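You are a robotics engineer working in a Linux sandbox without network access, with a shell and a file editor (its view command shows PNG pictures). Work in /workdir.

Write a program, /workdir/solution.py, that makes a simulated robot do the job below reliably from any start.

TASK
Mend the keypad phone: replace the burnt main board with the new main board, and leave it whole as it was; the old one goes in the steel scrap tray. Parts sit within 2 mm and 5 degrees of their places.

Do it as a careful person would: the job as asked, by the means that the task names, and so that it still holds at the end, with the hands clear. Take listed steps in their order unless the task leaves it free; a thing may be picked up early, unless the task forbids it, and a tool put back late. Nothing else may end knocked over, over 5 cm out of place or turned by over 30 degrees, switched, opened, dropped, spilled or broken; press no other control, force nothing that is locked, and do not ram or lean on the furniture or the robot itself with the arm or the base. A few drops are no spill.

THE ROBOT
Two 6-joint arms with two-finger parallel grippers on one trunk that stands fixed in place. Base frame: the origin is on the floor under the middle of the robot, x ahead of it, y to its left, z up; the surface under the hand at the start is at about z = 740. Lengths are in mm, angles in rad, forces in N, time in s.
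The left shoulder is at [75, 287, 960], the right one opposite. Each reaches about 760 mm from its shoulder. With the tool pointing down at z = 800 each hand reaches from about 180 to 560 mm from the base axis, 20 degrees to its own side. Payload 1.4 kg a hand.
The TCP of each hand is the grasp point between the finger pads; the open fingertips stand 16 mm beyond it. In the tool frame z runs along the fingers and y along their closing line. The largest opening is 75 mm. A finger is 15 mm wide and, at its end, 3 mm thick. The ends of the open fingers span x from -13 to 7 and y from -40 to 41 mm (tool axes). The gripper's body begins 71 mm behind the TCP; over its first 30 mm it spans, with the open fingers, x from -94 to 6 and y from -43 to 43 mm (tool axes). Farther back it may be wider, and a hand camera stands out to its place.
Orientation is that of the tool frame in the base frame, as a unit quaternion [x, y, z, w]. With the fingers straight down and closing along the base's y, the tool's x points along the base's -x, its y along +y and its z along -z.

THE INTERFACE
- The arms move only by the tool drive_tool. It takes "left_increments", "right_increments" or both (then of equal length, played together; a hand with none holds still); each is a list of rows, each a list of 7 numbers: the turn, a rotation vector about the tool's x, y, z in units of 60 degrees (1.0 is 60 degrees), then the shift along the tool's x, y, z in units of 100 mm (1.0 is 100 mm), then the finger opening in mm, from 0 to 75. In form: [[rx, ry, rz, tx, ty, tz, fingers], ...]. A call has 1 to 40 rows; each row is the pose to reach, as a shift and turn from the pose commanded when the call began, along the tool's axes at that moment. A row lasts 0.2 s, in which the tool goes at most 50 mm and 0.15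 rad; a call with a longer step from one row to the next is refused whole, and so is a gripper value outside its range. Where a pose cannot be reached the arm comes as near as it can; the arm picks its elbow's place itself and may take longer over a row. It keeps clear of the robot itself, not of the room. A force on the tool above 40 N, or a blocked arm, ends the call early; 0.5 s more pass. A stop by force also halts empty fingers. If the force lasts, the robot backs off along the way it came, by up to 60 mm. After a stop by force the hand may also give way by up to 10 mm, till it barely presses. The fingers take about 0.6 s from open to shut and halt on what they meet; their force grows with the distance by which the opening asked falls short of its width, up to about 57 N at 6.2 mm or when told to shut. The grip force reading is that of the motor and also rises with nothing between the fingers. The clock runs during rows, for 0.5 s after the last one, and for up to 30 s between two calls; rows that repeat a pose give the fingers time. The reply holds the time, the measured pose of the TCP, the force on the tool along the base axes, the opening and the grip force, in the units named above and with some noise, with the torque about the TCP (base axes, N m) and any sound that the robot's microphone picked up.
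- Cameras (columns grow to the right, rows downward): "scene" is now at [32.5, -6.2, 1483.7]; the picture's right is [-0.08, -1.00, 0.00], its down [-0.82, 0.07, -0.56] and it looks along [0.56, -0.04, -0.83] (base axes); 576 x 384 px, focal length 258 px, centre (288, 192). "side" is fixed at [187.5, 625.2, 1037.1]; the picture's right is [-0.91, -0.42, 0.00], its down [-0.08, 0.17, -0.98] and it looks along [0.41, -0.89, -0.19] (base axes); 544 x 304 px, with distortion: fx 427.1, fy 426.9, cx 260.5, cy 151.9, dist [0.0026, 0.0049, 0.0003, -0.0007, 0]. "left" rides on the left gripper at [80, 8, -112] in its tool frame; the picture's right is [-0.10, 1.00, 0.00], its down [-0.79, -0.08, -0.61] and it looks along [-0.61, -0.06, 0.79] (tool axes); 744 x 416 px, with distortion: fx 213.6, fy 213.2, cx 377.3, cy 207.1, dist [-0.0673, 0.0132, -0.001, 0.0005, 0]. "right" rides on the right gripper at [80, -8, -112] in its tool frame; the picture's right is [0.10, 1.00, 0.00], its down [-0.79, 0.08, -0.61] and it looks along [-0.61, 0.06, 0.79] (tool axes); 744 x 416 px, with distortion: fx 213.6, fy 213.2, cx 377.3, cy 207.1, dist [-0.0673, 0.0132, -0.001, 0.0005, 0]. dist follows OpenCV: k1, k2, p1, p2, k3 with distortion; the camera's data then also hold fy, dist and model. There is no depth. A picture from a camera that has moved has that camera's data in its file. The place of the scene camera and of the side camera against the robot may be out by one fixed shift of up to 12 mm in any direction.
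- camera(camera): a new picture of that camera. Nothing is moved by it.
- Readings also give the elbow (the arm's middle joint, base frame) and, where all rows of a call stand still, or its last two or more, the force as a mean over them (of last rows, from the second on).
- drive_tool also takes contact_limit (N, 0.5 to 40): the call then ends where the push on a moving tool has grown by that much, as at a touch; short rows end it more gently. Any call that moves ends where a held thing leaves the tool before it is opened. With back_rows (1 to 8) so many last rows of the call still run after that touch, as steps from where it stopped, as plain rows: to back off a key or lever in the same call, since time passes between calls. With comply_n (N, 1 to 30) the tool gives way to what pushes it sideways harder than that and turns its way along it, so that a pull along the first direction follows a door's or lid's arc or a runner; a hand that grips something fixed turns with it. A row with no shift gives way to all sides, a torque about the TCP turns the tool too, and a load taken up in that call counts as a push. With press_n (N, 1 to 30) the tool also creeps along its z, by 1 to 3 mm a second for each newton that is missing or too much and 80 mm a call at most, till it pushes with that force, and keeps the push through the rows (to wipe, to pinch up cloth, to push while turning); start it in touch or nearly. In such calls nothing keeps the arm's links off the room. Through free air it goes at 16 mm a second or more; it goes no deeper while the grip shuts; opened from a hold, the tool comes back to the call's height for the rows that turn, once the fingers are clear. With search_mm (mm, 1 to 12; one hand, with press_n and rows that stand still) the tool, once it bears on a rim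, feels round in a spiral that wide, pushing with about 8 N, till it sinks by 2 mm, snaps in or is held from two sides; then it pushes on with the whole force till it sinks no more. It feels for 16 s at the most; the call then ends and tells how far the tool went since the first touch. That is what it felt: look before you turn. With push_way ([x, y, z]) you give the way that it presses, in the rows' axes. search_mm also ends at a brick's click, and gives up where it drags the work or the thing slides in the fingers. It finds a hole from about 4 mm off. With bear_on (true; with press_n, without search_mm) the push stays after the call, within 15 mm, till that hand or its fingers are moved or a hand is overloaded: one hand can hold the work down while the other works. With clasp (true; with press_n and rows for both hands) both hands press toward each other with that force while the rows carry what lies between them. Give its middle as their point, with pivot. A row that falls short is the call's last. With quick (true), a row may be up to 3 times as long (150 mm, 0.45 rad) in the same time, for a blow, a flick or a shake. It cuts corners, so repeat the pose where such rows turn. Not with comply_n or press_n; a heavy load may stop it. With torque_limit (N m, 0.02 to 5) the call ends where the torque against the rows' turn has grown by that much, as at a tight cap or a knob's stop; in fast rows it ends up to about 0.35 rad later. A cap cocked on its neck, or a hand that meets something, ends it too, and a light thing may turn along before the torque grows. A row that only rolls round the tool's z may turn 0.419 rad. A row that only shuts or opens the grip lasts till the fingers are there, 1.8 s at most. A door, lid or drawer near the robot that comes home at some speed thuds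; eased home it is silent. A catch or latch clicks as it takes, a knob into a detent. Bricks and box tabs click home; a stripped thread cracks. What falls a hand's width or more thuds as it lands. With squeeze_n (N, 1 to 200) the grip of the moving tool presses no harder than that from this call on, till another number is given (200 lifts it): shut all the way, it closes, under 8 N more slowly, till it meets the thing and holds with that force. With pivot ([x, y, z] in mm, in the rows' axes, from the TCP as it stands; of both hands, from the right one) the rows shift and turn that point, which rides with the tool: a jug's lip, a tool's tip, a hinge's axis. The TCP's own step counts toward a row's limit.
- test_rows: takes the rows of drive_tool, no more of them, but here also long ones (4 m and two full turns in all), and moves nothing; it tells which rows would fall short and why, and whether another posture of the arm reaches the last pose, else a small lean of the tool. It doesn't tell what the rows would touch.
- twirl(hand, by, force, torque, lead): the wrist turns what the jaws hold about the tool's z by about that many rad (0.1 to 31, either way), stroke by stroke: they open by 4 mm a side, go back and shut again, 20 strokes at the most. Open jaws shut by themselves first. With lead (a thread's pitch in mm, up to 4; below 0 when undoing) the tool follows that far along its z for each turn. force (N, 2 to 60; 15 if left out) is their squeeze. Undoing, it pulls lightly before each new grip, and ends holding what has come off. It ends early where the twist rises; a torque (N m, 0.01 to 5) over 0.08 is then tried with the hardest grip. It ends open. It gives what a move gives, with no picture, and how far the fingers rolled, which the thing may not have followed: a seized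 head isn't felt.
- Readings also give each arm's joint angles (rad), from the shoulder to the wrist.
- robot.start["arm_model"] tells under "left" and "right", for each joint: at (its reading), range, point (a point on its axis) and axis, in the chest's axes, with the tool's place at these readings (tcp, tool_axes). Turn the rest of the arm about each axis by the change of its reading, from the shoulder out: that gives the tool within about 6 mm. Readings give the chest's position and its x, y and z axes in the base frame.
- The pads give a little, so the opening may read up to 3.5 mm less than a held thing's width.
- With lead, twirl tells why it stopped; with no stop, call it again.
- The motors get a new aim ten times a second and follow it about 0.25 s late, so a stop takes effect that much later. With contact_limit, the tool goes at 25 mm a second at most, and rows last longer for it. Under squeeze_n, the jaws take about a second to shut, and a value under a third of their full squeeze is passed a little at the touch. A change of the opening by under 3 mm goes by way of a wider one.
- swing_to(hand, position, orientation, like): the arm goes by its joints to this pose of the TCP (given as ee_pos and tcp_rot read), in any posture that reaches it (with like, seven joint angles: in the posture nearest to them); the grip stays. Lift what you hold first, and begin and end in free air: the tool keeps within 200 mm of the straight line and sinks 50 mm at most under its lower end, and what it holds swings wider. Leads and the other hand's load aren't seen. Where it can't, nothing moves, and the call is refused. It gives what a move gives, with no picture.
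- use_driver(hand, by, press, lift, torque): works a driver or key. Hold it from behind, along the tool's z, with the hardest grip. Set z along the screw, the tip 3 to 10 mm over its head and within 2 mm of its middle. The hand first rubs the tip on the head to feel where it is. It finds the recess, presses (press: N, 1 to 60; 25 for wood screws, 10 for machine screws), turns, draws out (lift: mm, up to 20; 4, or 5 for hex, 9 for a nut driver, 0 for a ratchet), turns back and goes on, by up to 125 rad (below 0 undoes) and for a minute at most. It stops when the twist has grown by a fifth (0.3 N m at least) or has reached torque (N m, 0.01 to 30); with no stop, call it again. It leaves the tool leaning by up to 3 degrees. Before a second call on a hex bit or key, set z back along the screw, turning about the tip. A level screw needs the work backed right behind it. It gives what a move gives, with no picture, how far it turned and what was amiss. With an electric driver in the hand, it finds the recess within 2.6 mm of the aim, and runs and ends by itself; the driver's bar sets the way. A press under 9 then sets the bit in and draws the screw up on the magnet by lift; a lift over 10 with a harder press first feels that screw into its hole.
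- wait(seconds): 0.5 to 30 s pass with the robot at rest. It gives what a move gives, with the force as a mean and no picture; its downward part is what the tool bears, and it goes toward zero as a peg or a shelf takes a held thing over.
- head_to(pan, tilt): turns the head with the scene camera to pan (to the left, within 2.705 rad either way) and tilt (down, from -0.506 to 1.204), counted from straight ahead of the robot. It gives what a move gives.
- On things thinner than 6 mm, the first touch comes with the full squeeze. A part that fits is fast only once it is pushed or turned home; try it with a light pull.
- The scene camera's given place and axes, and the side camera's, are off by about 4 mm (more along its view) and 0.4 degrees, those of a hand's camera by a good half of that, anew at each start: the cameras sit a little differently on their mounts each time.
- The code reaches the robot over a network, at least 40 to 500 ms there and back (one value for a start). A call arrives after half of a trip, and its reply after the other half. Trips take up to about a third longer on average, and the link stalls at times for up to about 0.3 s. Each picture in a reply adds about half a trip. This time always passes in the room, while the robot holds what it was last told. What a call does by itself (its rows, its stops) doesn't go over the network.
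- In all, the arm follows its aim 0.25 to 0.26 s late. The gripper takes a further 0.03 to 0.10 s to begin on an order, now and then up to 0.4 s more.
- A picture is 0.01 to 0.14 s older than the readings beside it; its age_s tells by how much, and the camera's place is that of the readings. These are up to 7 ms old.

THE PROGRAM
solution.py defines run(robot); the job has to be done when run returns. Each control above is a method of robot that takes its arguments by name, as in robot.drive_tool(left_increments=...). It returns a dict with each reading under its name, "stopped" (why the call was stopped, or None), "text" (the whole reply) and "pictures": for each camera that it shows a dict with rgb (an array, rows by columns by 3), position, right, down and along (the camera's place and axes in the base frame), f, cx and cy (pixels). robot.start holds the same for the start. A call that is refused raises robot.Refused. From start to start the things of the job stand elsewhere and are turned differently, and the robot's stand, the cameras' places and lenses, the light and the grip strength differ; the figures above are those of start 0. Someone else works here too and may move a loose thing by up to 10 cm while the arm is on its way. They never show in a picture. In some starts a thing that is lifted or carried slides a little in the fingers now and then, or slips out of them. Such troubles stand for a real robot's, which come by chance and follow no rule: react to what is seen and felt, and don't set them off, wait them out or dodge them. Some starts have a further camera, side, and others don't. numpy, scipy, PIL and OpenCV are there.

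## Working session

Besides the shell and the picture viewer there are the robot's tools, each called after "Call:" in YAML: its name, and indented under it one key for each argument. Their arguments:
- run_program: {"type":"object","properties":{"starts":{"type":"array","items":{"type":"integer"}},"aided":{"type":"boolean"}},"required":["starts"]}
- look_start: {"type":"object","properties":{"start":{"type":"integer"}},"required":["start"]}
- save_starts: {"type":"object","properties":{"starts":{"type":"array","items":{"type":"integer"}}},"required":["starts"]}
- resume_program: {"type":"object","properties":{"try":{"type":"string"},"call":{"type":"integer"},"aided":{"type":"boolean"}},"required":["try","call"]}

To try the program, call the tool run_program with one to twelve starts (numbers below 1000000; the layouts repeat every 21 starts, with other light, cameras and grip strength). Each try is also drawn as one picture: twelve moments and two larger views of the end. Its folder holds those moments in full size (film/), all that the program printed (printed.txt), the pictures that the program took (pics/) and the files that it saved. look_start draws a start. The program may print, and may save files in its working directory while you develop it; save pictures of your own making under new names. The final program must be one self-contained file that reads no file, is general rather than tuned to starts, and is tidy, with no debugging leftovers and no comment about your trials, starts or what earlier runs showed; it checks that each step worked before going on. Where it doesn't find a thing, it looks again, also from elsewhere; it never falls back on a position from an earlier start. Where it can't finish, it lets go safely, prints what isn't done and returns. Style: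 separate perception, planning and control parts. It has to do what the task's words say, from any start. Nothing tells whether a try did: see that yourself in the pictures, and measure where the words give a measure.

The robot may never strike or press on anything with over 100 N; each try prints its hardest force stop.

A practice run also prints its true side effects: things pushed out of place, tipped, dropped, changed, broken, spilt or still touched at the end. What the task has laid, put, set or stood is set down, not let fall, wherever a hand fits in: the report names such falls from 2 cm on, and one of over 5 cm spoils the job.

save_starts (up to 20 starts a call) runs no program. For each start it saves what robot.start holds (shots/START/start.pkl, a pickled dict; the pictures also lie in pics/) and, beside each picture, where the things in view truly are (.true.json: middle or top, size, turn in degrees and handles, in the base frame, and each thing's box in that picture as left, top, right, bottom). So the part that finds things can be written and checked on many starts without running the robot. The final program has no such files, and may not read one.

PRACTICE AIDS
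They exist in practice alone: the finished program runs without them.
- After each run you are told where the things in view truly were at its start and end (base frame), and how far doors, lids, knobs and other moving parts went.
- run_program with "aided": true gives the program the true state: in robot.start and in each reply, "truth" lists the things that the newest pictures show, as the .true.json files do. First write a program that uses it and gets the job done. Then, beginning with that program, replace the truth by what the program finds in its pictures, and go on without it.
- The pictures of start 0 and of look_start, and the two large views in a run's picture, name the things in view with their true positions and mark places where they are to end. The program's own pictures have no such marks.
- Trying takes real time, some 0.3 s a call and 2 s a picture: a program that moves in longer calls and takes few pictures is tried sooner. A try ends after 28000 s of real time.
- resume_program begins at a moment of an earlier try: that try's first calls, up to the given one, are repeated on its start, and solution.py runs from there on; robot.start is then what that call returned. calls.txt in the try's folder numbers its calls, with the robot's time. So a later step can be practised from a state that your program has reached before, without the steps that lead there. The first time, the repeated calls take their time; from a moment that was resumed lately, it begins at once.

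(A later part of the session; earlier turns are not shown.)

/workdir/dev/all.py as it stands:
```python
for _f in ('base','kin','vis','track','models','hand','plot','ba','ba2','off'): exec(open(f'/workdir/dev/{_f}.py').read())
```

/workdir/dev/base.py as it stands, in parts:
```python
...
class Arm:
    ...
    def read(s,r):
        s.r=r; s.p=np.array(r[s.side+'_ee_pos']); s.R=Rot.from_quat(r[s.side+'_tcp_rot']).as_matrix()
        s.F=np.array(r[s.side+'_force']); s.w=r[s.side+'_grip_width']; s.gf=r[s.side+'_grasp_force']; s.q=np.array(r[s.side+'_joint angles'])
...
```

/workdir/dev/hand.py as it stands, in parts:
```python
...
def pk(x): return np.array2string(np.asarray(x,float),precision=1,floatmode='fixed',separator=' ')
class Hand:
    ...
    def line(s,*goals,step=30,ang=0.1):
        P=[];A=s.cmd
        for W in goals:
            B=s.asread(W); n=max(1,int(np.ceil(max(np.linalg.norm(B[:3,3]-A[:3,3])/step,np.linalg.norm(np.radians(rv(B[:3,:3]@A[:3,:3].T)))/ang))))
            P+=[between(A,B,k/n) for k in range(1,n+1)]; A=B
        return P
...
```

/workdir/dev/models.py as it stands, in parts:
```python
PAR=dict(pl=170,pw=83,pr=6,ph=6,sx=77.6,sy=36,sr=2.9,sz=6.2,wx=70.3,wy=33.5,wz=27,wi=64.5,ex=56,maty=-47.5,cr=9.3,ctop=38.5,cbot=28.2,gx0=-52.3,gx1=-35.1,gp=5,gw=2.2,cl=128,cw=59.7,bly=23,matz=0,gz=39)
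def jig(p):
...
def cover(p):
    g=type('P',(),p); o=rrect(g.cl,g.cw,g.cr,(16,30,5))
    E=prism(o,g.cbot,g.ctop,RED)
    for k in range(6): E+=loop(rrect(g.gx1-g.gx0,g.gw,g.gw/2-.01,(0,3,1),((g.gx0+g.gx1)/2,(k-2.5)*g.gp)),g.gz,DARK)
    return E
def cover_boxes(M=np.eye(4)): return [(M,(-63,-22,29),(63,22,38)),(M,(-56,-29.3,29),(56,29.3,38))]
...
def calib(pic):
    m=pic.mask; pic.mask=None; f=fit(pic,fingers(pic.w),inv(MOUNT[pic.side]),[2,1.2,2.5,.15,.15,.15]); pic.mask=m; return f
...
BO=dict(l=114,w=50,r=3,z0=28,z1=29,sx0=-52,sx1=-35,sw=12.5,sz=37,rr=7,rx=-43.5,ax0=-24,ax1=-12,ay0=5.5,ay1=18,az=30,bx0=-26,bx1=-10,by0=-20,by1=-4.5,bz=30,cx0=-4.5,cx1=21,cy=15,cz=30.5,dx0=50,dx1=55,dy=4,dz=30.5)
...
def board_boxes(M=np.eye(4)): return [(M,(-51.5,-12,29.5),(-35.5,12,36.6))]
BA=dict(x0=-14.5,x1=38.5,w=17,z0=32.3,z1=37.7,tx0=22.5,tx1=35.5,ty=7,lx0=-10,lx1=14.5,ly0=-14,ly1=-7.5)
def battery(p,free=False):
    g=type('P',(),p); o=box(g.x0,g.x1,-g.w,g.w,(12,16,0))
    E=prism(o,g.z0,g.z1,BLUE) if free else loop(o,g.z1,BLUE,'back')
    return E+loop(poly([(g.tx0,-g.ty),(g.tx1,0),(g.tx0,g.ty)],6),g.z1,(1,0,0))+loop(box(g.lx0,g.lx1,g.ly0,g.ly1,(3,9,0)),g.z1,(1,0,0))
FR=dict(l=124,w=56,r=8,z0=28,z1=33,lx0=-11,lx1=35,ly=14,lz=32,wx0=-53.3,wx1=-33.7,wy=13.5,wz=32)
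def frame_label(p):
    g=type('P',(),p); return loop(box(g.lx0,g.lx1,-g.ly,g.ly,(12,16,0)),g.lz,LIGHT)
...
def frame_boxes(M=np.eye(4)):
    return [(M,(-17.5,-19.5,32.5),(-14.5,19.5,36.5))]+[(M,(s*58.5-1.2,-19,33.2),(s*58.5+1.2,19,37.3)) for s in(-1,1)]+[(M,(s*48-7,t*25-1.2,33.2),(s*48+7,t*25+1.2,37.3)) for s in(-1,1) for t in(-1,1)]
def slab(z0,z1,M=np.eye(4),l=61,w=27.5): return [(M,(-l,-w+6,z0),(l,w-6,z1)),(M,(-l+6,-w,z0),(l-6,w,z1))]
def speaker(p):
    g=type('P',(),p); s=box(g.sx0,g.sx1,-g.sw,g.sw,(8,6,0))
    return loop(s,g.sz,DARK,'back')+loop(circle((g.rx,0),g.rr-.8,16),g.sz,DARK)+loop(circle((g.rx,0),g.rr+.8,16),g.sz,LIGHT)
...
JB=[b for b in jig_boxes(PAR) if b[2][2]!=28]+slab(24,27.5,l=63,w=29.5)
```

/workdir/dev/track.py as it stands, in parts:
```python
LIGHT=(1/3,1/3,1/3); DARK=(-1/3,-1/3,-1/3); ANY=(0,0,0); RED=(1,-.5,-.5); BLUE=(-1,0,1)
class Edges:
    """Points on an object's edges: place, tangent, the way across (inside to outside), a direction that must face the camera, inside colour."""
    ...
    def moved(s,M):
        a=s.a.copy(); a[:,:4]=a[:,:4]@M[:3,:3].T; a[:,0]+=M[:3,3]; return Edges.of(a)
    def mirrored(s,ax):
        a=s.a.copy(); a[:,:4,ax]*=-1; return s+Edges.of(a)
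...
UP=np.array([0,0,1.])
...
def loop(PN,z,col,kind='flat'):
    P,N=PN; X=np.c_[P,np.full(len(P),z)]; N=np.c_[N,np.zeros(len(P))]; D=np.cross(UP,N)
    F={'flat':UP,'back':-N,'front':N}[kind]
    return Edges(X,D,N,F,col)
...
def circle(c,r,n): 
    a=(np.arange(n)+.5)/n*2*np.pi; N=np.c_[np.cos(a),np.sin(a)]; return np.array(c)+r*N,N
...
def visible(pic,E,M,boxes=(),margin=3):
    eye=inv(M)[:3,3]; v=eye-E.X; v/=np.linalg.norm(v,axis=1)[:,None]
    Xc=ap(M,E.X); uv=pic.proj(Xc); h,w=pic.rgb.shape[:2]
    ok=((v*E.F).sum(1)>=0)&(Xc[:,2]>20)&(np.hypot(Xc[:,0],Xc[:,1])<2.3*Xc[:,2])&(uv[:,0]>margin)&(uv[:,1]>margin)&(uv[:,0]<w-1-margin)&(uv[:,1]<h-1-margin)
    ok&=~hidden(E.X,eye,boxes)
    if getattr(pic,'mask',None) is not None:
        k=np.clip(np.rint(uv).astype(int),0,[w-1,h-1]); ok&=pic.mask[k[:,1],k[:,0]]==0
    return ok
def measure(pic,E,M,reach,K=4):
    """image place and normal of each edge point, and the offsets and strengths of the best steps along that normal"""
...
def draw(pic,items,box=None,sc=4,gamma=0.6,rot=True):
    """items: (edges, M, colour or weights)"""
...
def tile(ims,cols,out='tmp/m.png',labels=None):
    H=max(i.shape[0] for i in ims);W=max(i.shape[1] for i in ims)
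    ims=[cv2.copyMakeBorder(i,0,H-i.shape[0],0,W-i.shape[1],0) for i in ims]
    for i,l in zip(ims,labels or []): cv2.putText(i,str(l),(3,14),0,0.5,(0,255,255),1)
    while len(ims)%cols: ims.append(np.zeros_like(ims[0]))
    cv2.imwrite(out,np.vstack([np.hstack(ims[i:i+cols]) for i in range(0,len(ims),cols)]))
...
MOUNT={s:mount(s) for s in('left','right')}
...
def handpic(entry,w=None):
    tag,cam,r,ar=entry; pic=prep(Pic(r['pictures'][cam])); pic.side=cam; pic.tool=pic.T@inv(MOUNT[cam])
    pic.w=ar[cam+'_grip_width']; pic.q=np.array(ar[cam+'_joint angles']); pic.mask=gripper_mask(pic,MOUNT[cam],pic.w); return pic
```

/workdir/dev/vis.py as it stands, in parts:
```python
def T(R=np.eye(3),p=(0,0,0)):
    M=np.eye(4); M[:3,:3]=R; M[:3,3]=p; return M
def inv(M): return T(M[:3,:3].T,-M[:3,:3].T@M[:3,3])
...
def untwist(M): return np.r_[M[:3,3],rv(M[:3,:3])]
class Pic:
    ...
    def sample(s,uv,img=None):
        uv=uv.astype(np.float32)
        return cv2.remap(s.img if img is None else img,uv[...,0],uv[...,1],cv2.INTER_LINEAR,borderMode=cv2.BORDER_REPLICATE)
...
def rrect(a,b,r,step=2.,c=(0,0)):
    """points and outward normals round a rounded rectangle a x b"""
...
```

View /workdir/tmp/m.png

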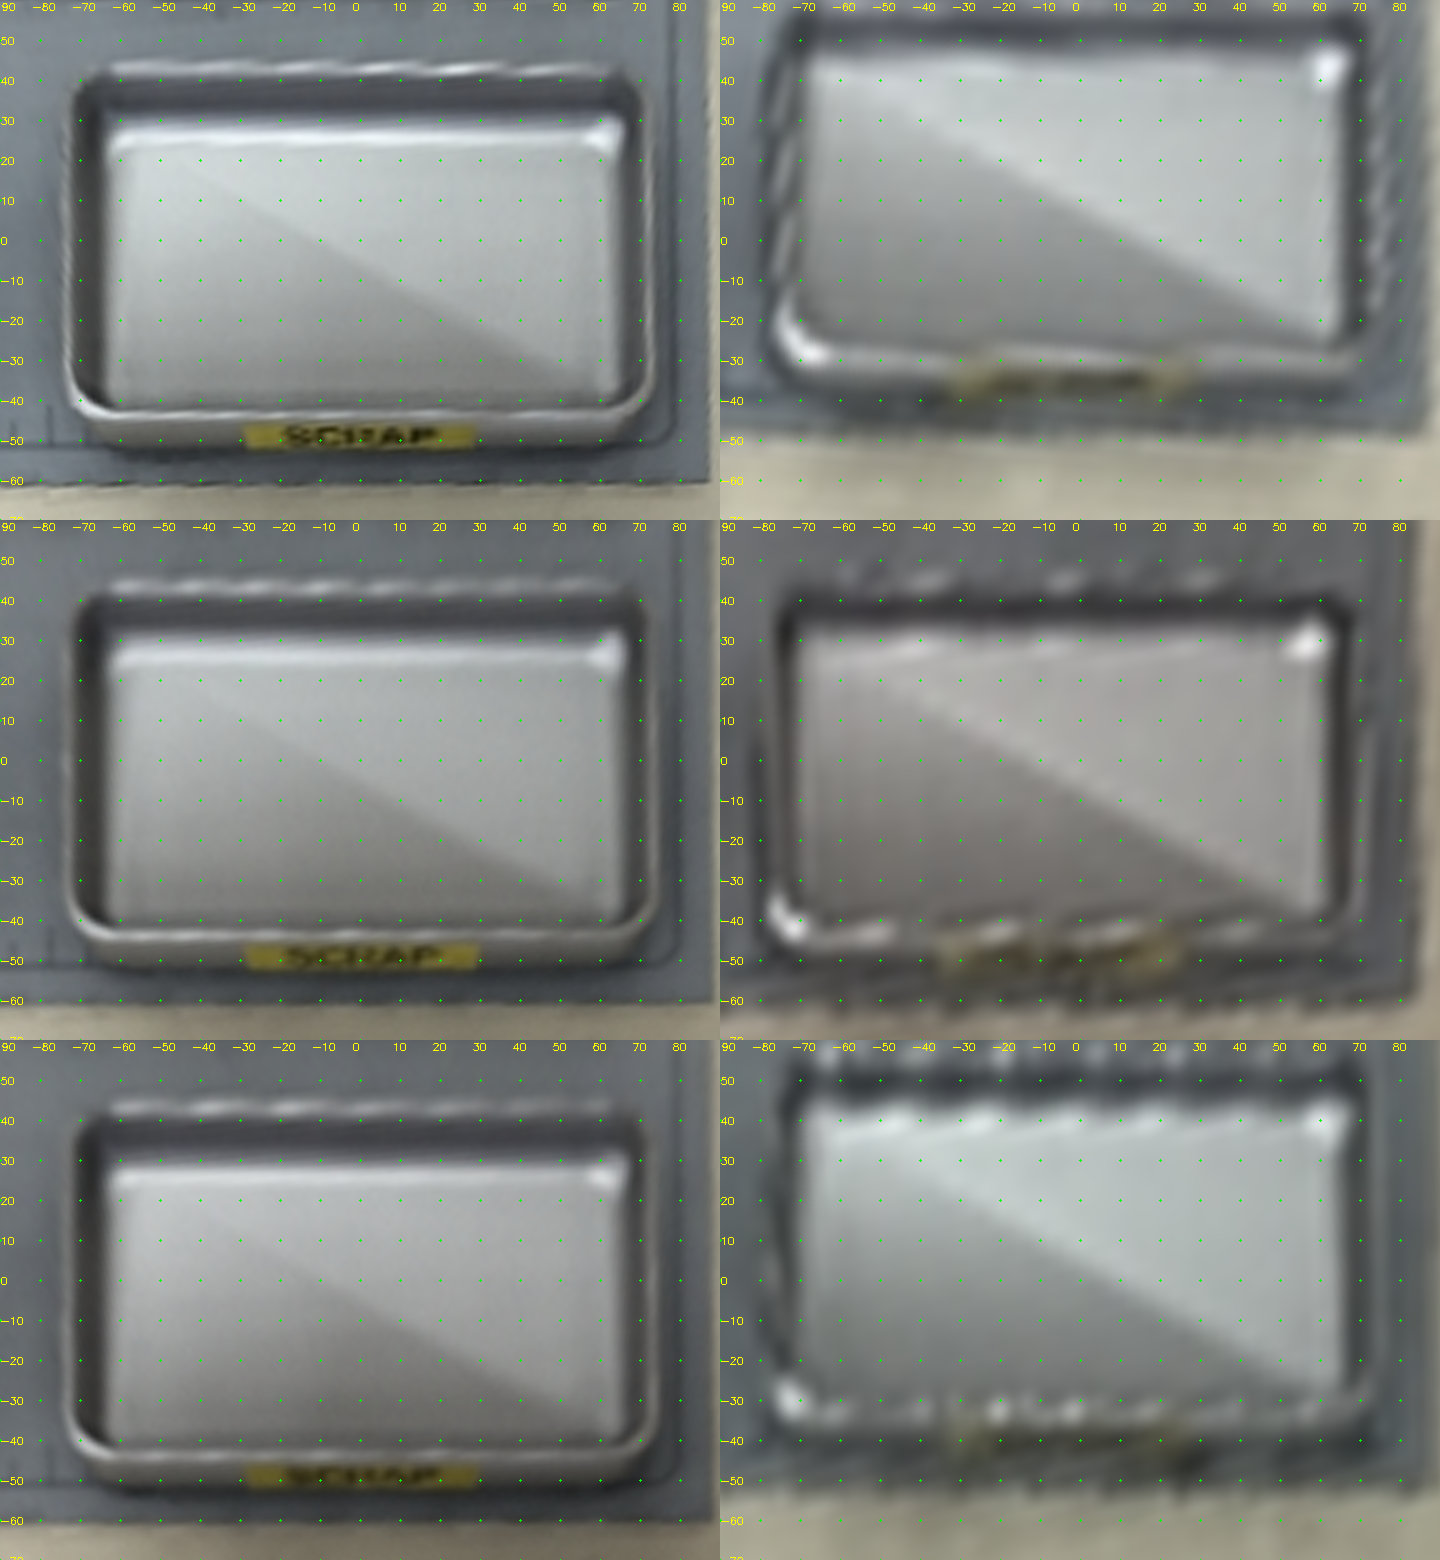

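```bash
cd /workdir; cat > tmp/a4.py <<'E'
exec(open('dev/all.py').read())
P,V=pickle.load(open('tmp/ba3.pkl','rb'))
print([(i,v[2],inv(v[1])[:3,3].round().tolist()) for i,v in enumerate(V) if v[2] in('board','frame','open')])
ims=[]
for i in [i for i,v in enumerate(V) if v[2]=='board'][:1]+[i for i,v in enumerate(V) if v[2]=='board'][-2:-1]:
    pic,M,k=V[i]; E=jig(PAR); E=E[visible(pic,E,M,JB+board_boxes())]; E=E[abs(E.X[:,0])<90]
    ims.append(draw(pic,[(E,M,(0,255,0))],sc=5,gamma=0.6))
tile(ims,1)
E
python3 tmp/a4.py
```

```text
[(14, 'open', [-84.0, 8.0, 175.0]), (15, 'open', [-84.0, 8.0, 162.0]), (16, 'open', [-104.0, 5.0, 117.0]), (17, 'open', [-75.0, -59.0, 159.0]), (18, 'open', [-39.0, -105.0, 138.0]), (19, 'open', [20.0, -106.0, 142.0]), (20, 'open', [-5.0, -144.0, 88.0]), (21, 'open', [-83.0, 7.0, 163.0]), (22, 'open', [116.0, 4.0, 156.0]), (23, 'open', [97.0, 5.0, 132.0]), (24, 'frame', [-102.0, 7.0, 168.0]), (25, 'frame', [-75.0, -59.0, 159.0]), (26, 'frame', [-10.0, -105.0, 137.0]), (27, 'frame', [-9.0, -142.0, 87.0]), (28, 'frame', [-105.0, 8.0, 158.0]), (29, 'frame', [-100.0, 7.0, 147.0]), (30, 'frame', [-102.0, 7.0, 135.0]), (31, 'frame', [-102.0, 8.0, 136.0]), (32, 'board', [-104.0, 8.0, 168.0]), (33, 'board', [-94.0, 9.0, 155.0]), (34, 'board', [-122.0, 7.0, 113.0]), (35, 'board', [-76.0, -59.0, 160.0]), (36, 'board', [-50.0, -105.0, 137.0]), (37, 'board', [8.0, -102.0, 142.0]), (38, 'board', [-48.0, -129.0, 119.0]), (39, 'board', [-12.0, -143.0, 84.0]), (40, 'board', [-105.0, 10.0, 157.0])]
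```

View /workdir/tmp/m.png

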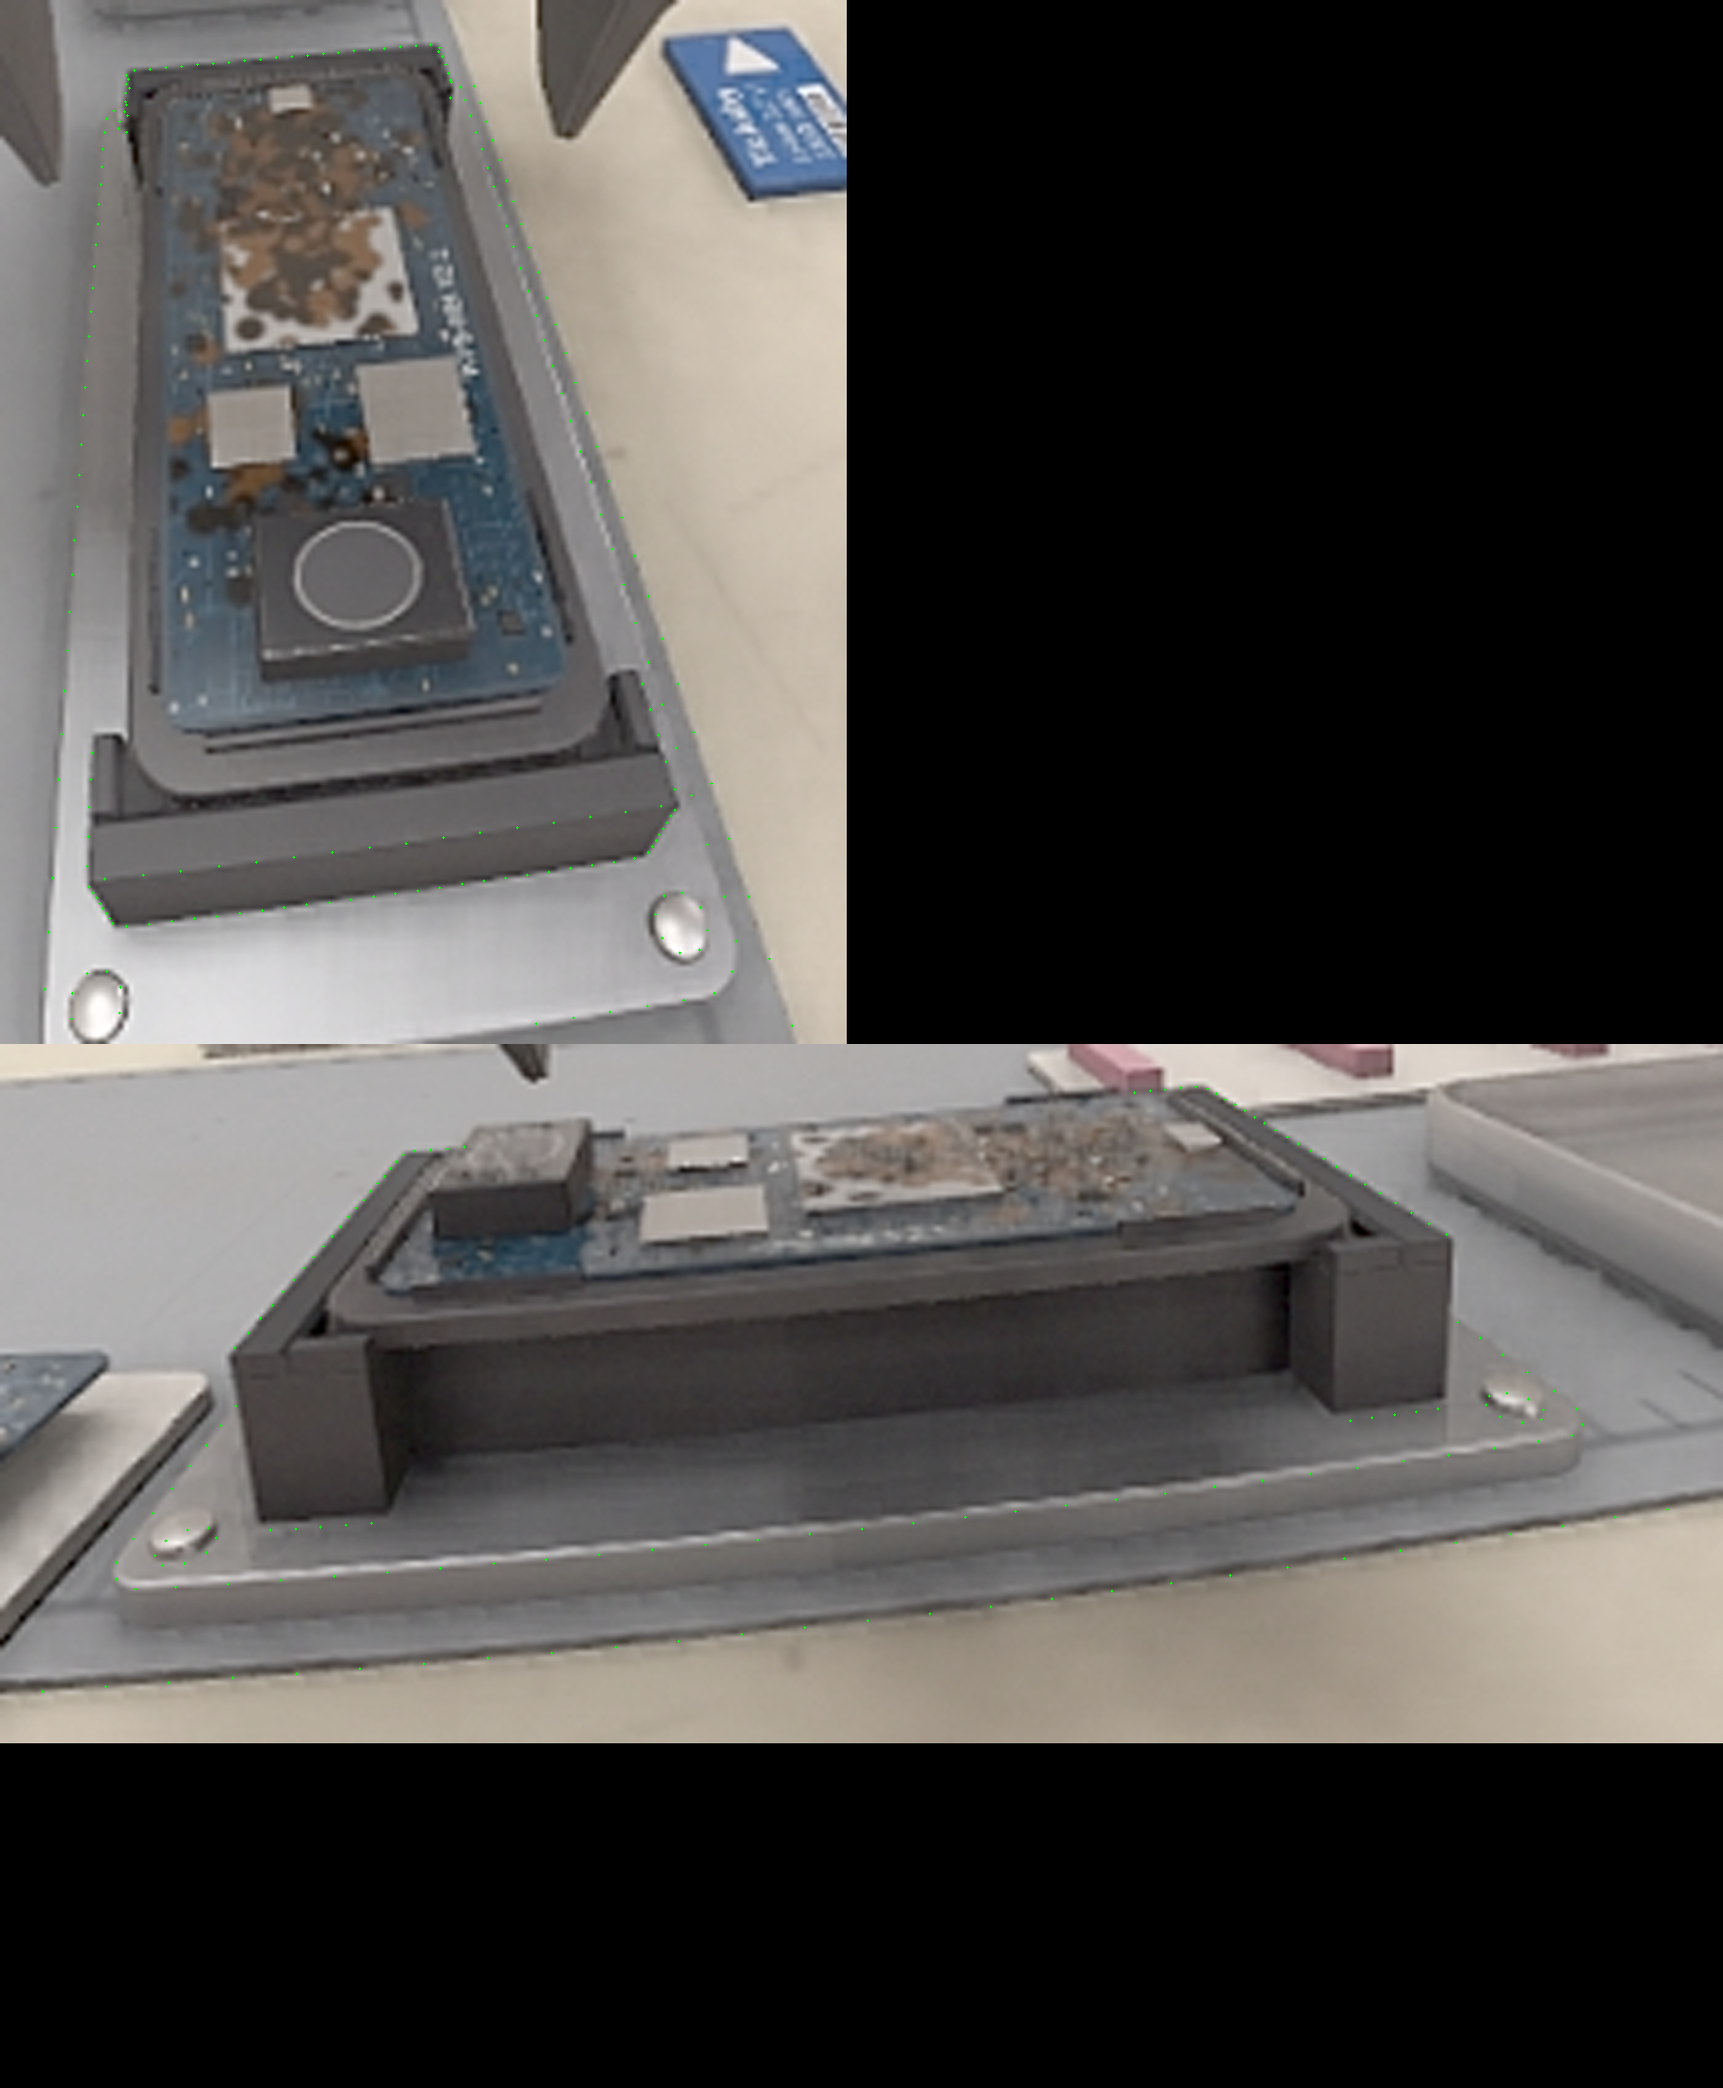

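```bash
cd /workdir; cat > tmp/a5.py <<'E'
exec(open('dev/all.py').read())
P,V=pickle.load(open('tmp/ba3.pkl','rb'))
def groups(p):
    g=type('P',(),p); G={}
    G['pback']=loop(rrect(g.pl,g.pw,g.pr,(16,28,3)),g.pb,ANY,'back')
    G['pfront']=loop(rrect(g.pl,g.pw,g.pr,(12,20,2)),g.pf,LIGHT,'front')
    G['pbot']=loop(rrect(g.pl,g.pw,g.pr,(12,20,2)),g.p0,LIGHT,'front')
    q={}
    q['screw']=loop(circle((g.sx,g.sy),g.sr,8),g.sz,LIGHT)
    q['endbot']=line((g.wx,0,g.ph),(g.wx,g.wy,g.ph),12,(0,0,-1),(1,0,0),DARK)
    q['vert']=line((g.wx,g.wy,g.ph+1),(g.wx,g.wy,g.wz-1),8,(1,1,0),(1,-1,0),DARK)
    q['vert']=line((g.wx,g.wy,g.ph+1),(g.wx,g.wy,g.wz-1),8,(0,1,0),(0,-1,0),DARK)
    q['vert2']=line((g.wx,g.wy,g.ph+1),(g.wx,g.wy,g.wz-1),8,(1,0,0),(-1,0,0),DARK)
    q['cbot']=line((g.ex,g.wy,g.ph),(g.wx,g.wy,g.ph),6,(0,0,-1),(0,1,0),DARK)
    q['cvert']=line((g.ex,g.wy,g.ph+1),(g.ex,g.wy,g.ph+9),3,(-1,0,0),(1,0,0),DARK)
    q['cin']=line((g.ex,g.bly+2,g.ph),(g.ex,g.wy,g.ph),4,(0,0,-1),(-1,0,0),DARK)
    q['ctop']=line((g.ex,g.wy,g.wz),(g.wx,g.wy,g.wz),5,(0,1,0),(0,-1,0),DARK)
    q['endtop']=line((g.wx,0,g.wz),(g.wx,g.wy,g.wz),10,(1,0,0),(-1,0,0),DARK)
    q['endfold']=line((g.wx,0,g.wz),(g.wx,g.wy,g.wz),8,(1,0,0),(1,0,0),LIGHT)
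    q['mid']=line((0,g.bly,g.ph),(50,g.bly,g.ph),12,(0,0,-1),(0,1,0),DARK)
    for k in q: G[k]=q[k].mirrored(0).mirrored(1)
    G['mat']=line((-130,g.maty,g.matz),(130,g.maty,g.matz),40,(0,-1,0),UP,DARK)
    return G
def jig(p): return sum(groups(p).values(),Edges())
P['J'].update(ph=6,pb=5.5,pf=5,p0=0,sr=2.6,sz=6.6,bly=22)
JB0=[(np.eye(4),(64.5,-32.6,7),(69.5,32.6,26)),(np.eye(4),(-69.5,-32.6,7),(-64.5,32.6,26)),(np.eye(4),(-64,-20,7),(64,20,24)),(np.eye(4),(57,-32.6,7),(69.5,32.6,26)),(np.eye(4),(-69.5,-32.6,7),(-57,32.6,26)),(np.eye(4),(-82,-40.5,.8),(82,40.5,4.5))]+slab(24.5,27.5,l=63,w=29.5)
kinds=dict(closed=(lambda P:jig(P['J'])+cover(P['J']),JB0+cover_boxes()),
 open=(lambda P:jig(P['J'])+battery(P['BA'])+speaker(P['BO']),JB0+slab(28,31.5)+frame_boxes()+board_boxes()),
 frame=(lambda P:jig(P['J'])+frame_label(P['FR'])+speaker(P['BO']),JB0+slab(28,31.5)+frame_boxes()+board_boxes()),
 board=(lambda P:jig(P['J'])+board(P['BO'],BLUE),JB0+board_boxes()),
 tframe=(lambda P:frame(P['FR'],DARK),frame_boxes()),
 bat=(lambda P:battery(P['BA'],True),[]),
 new=(lambda P:board(P['BO'],DARK),board_boxes()))
keys=[('J',k) for k in 'pl pw pr pb pf p0 sx sy sr sz wx wy wz ex bly maty cr ctop cbot gx0 gx1 gp gw cw cl'.split()]+[('BA',k) for k in BA]+[('BO',k) for k in BO if k not in('l',)]+[('FR',k) for k in FR]
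P=ba2(V,P,keys,kinds,rounds=(2.5,2,1.5,1,1,.7)); pickle.dump((P,V),open('tmp/ba4.pkl','wb'))
for name,E0 in groups(P['J']).items():
    out=[]
    for sel in (lambda e:abs(e[0])>abs(e[1]),lambda e:abs(e[0])<=abs(e[1])):
        R=[];S=[];med=[]
        for pic,M,k in V:
            if k not in('closed','open','frame','board') or not sel(inv(M)[:3,3]): continue
            E=E0[visible(pic,E0,M,kinds[k][1])]
            if len(E)<3: continue
            uv,n,pos,st,wt=measure(pic,E,M,3); j=(st*np.exp(-.5*(pos/1.5)**2)).argmax(1); i=np.arange(len(j)); R+=list(pos[i,j]); S+=list(st[i,j]*(abs(pos[i,j])<1.5))
        R=np.array(R);S=np.array(S)
        out.append('n %4d st %.2f mean %5.2f rms %.2f'%(len(R),S.mean(),(R*S).sum()/S.sum(),np.sqrt((R*R*S).sum()/S.sum())) if len(R) else '-')
    print('%-8s'%name,' | '.join(out))
E
python3 tmp/a5.py
```

```text
median 0.114
J {'pl': 168.31, 'pw': 82.57, 'pr': 5.83, 'sx': 77.73, 'sy': 34.8, 'sr': 2.73, 'sz': 6.79, 'wx': 70.06, 'wy': 33.2, 'wz': 27.06, 'ex': 55.38, 'maty': -46.8, 'cr': 8.91, 'ctop': 38.89, 'cbot': 27.89, 'gx0': -52.26, 'gx1': -35.0, 'gp': 4.95, 'gw': 2.17, 'cl': 127.08, 'cw': 58.92, 'bly': 23.21, 'pb': 5.86, 'pf': 4.85, 'p0': 4.85}
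BA {'x0': -13.96, 'x1': 37.82, 'w': 16.66, 'z0': 32.41, 'z1': 37.58, 'tx0': 22.02, 'tx1': 35.62, 'ty': 7.17, 'lx0': -9.32, 'lx1': 14.64, 'ly0': -13.68, 'ly1': -7.17}
BO {'w': 49.36, 'r': 4.81, 'z0': 28.03, 'z1': 29.38, 'sx0': -52.78, 'sx1': -35.2, 'sw': 13.25, 'sz': 36.74, 'rr': 6.66, 'rx': -43.89, 'ax0': -24.06, 'ax1': -12.02, 'ay0': 5.8, 'ay1': 17.88, 'az': 30.35, 'bx0': -26.16, 'bx1': -10.1, 'by0': -19.49, 'by1': -4.49, 'bz': 30.48, 'cx0': -5.22, 'cx1': 21.08, 'cy': 15.03, 'cz': 30.84, 'dx0': 49.78, 'dx1': 55.6, 'dy': 4.05, 'dz': 30.66}
FR {'l': 123.74, 'w': 55.93, 'r': 7.48, 'z0': 28.43, 'z1': 33.39, 'lx0': -11.03, 'lx1': 34.77, 'ly': 13.95, 'lz': 32.28, 'wx0': -53.8, 'wx1': -33.82, 'wy': 13.9, 'wz': 32.46}
pback    n 1398 st 0.67 mean  0.08 rms 0.50 | n  325 st 0.60 mean  0.09 rms 0.48
pfront   n  188 st 0.95 mean  0.13 rms 0.30 | n  311 st 0.92 mean  0.06 rms 0.29
pbot     n  188 st 0.95 mean  0.13 rms 0.30 | n  311 st 0.92 mean  0.06 rms 0.29
screw    n  409 st 0.59 mean  0.04 rms 0.51 | n  272 st 0.60 mean -0.11 rms 0.55
endbot   n  567 st 0.98 mean  0.06 rms 0.13 | -
vert     n  396 st 0.98 mean  0.10 rms 0.28 | n    4 st 0.00 mean   nan rms nan
vert2    n   43 st 0.68 mean  0.21 rms 0.49 | n  219 st 0.97 mean -0.01 rms 0.18
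cbot     n   43 st 0.95 mean -0.03 rms 0.19 | n  156 st 0.93 mean -0.09 rms 0.22
cvert    n   12 st 0.88 mean -0.22 rms 0.44 | n    3 st 0.09 mean  0.15 rms 0.15
cin      n   15 st 0.95 mean -0.16 rms 0.21 | n  100 st 0.78 mean  0.01 rms 0.18
ctop     n  449 st 0.96 mean  0.06 rms 0.23 | n   68 st 0.86 mean  0.03 rms 0.46
endtop   n  190 st 0.93 mean  0.10 rms 0.32 | n  412 st 0.96 mean -0.05 rms 0.13
endfold  n  387 st 0.65 mean -0.18 rms 0.31 | -
mid      - | n  335 st 0.56 mean  0.03 rms 0.22
mat      n  843 st 0.90 mean -0.04 rms 0.19 | n  548 st 0.88 mean  0.01 rms 0.26/workdir/tmp/a5.py:46: RuntimeWarning: invalid value encountered in scalar divide
  out.append('n %4d st %.2f mean %5.2f rms %.2f'%(len(R),S.mean(),(R*S).sum()/S.sum(),np.sqrt((R*R*S).sum()/S.sum())) if len(R) else '-')
```

```bash
cd /workdir; cat > tmp/a6.py <<'E'
exec(open('dev/all.py').read())
for s in range(20):
  st=pickle.load(open(f'shots/{s}/start.pkl','rb')); out=[]
  for side in('left','right'):
    pic=handpic(('',side,st,st)); f=calib(pic)
    E=line((6.2,7.6,-12.4),(6.5,19.4,-41.4),16,(0,1,0),None,DARK).moved(T(p=(0,pic.w/2,0))).mirrored(1)
    uv,n,pos,stg,wt=measure(pic,E,f.M,3); ss=np.arange(-6,6.01,.25)
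    prof=pic.sample(uv[:,None]+(ss[None,:,None]+pos[:,:1,None])*n[:,None]).mean(2); k=(prof[:,-1]-prof[:,0])>50
    p=prof[k].mean(0); p=(p-p[0])/(p[-1]-p[0]); x=[np.interp(v,np.maximum.accumulate(p),ss) for v in(.1,.5,.9)]
    out.append('%s %.2f lo %.2f hi %.2f over %.2f %s'%(side[0],f.score,x[1]-x[0],x[2]-x[1],p.max(),pk(untwist(inv(MOUNT[side])@inv(f.M))[:3])))
  print(s,' | '.join(out))
E
python3 tmp/a6.py 2>/dev/null
```

```text
0 l 0.94 lo 0.72 hi 0.71 over 1.07 [-0.0  3.2  0.4] | r 0.95 lo 0.78 hi 0.78 over 1.01 [ 0.9 -0.4  1.4]
1 l 0.96 lo 0.92 hi 1.01 over 1.00 [ 0.2 -1.4  3.3] | r 0.98 lo 0.74 hi 0.77 over 1.01 [0.6 2.3 2.1]
2 l 0.95 lo 0.67 hi 0.64 over 1.04 [ 2.0 -0.2  0.7] | r 0.94 lo 1.17 hi 1.30 over 1.00 [-0.2 -0.8  2.1]
3 l 0.92 lo 0.93 hi 1.10 over 1.00 [ 0.9 -1.5 -1.7] | r 0.96 lo 1.06 hi 1.22 over 1.00 [-0.1  0.7 -1.6]
4 l 0.94 lo 0.72 hi 1.11 over 1.00 [-2.1 -0.6  0.3] | r 0.91 lo 0.96 hi 1.03 over 1.00 [-0.3 -0.8 -0.0]
5 l 0.87 lo 0.61 hi 0.78 over 1.00 [ 0.8  0.5 -1.2] | r 0.89 lo 1.29 hi 1.62 over 1.00 [ 1.2  1.8 -0.6]
6 l 0.92 lo 0.87 hi 0.87 over 1.00 [ 2.3 -0.0  4.3] | r 0.94 lo 0.83 hi 0.92 over 1.00 [-0.0 -0.8  2.4]
7 l 0.91 lo 0.77 hi 3.26 over 1.00 [ 1.4  0.3 -3.4] | r 0.92 lo 0.87 hi 0.92 over 1.00 [ 0.4 -2.1 -4.6]
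8 l 0.87 lo 0.92 hi 1.06 over 1.00 [ 1.5  0.5 -5.5] | r 0.92 lo 1.04 hi 1.20 over 1.00 [-1.8  0.9 -0.9]
9 l 0.92 lo 0.85 hi 0.86 over 1.03 [3.0 0.0 3.3] | r 0.93 lo 0.84 hi 0.94 over 1.00 [-0.7 -1.2 -2.4]
10 l 0.98 lo 0.84 hi 0.97 over 1.00 [ 1.6  2.3 -0.4] | r 0.92 lo 0.58 hi 0.60 over 1.05 [-1.9 -1.9 -3.2]
11 l 0.90 lo 0.85 hi 1.01 over 1.01 [-0.2  1.0 -0.1] | r 0.93 lo 0.90 hi 0.99 over 1.00 [-0.3  1.1 -0.3]
12 l 0.94 lo 0.60 hi 0.58 over 1.06 [-0.5  0.9 -2.5] | r 0.95 lo 1.14 hi 1.31 over 1.00 [0.2 0.2 4.0]
13 l 0.95 lo 0.71 hi 0.70 over 1.02 [-1.0  0.7 -2.3] | r 0.98 lo 0.93 hi 1.09 over 1.00 [ 0.6 -0.7 -0.9]
14 l 0.90 lo 1.16 hi 1.18 over 1.01 [-0.6 -2.1 -2.8] | r 0.94 lo 0.88 hi 1.01 over 1.00 [-1.4  0.4 -4.5]
15 l 0.93 lo 1.11 hi 3.30 over 1.00 [0.6 1.6 4.8] | r 0.94 lo 1.03 hi 1.13 over 1.00 [-0.4 -0.1  3.3]
16 l 0.95 lo 0.82 hi 0.88 over 1.04 [ 2.4 -1.9  3.3] | r 0.94 lo 1.05 hi 1.12 over 1.01 [ 0.4 -0.2 -2.5]
17 l 0.98 lo 0.84 hi 1.35 over 1.00 [-0.6  0.7  4.8] | r 0.94 lo 0.89 hi 1.08 over 1.00 [-0.7 -1.4  6.1]
18 l 0.97 lo 1.25 hi 1.34 over 1.00 [-0.1 -0.4 -0.5] | r 0.95 lo 0.82 hi 0.94 over 1.00 [ 0.2  0.4 -2.7]
19 l 0.94 lo 0.83 hi 0.78 over 1.07 [ 0.4  1.2 -4.2] | r 0.98 lo 1.16 hi 1.40 over 1.00 [2.5 0.6 1.5]
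```

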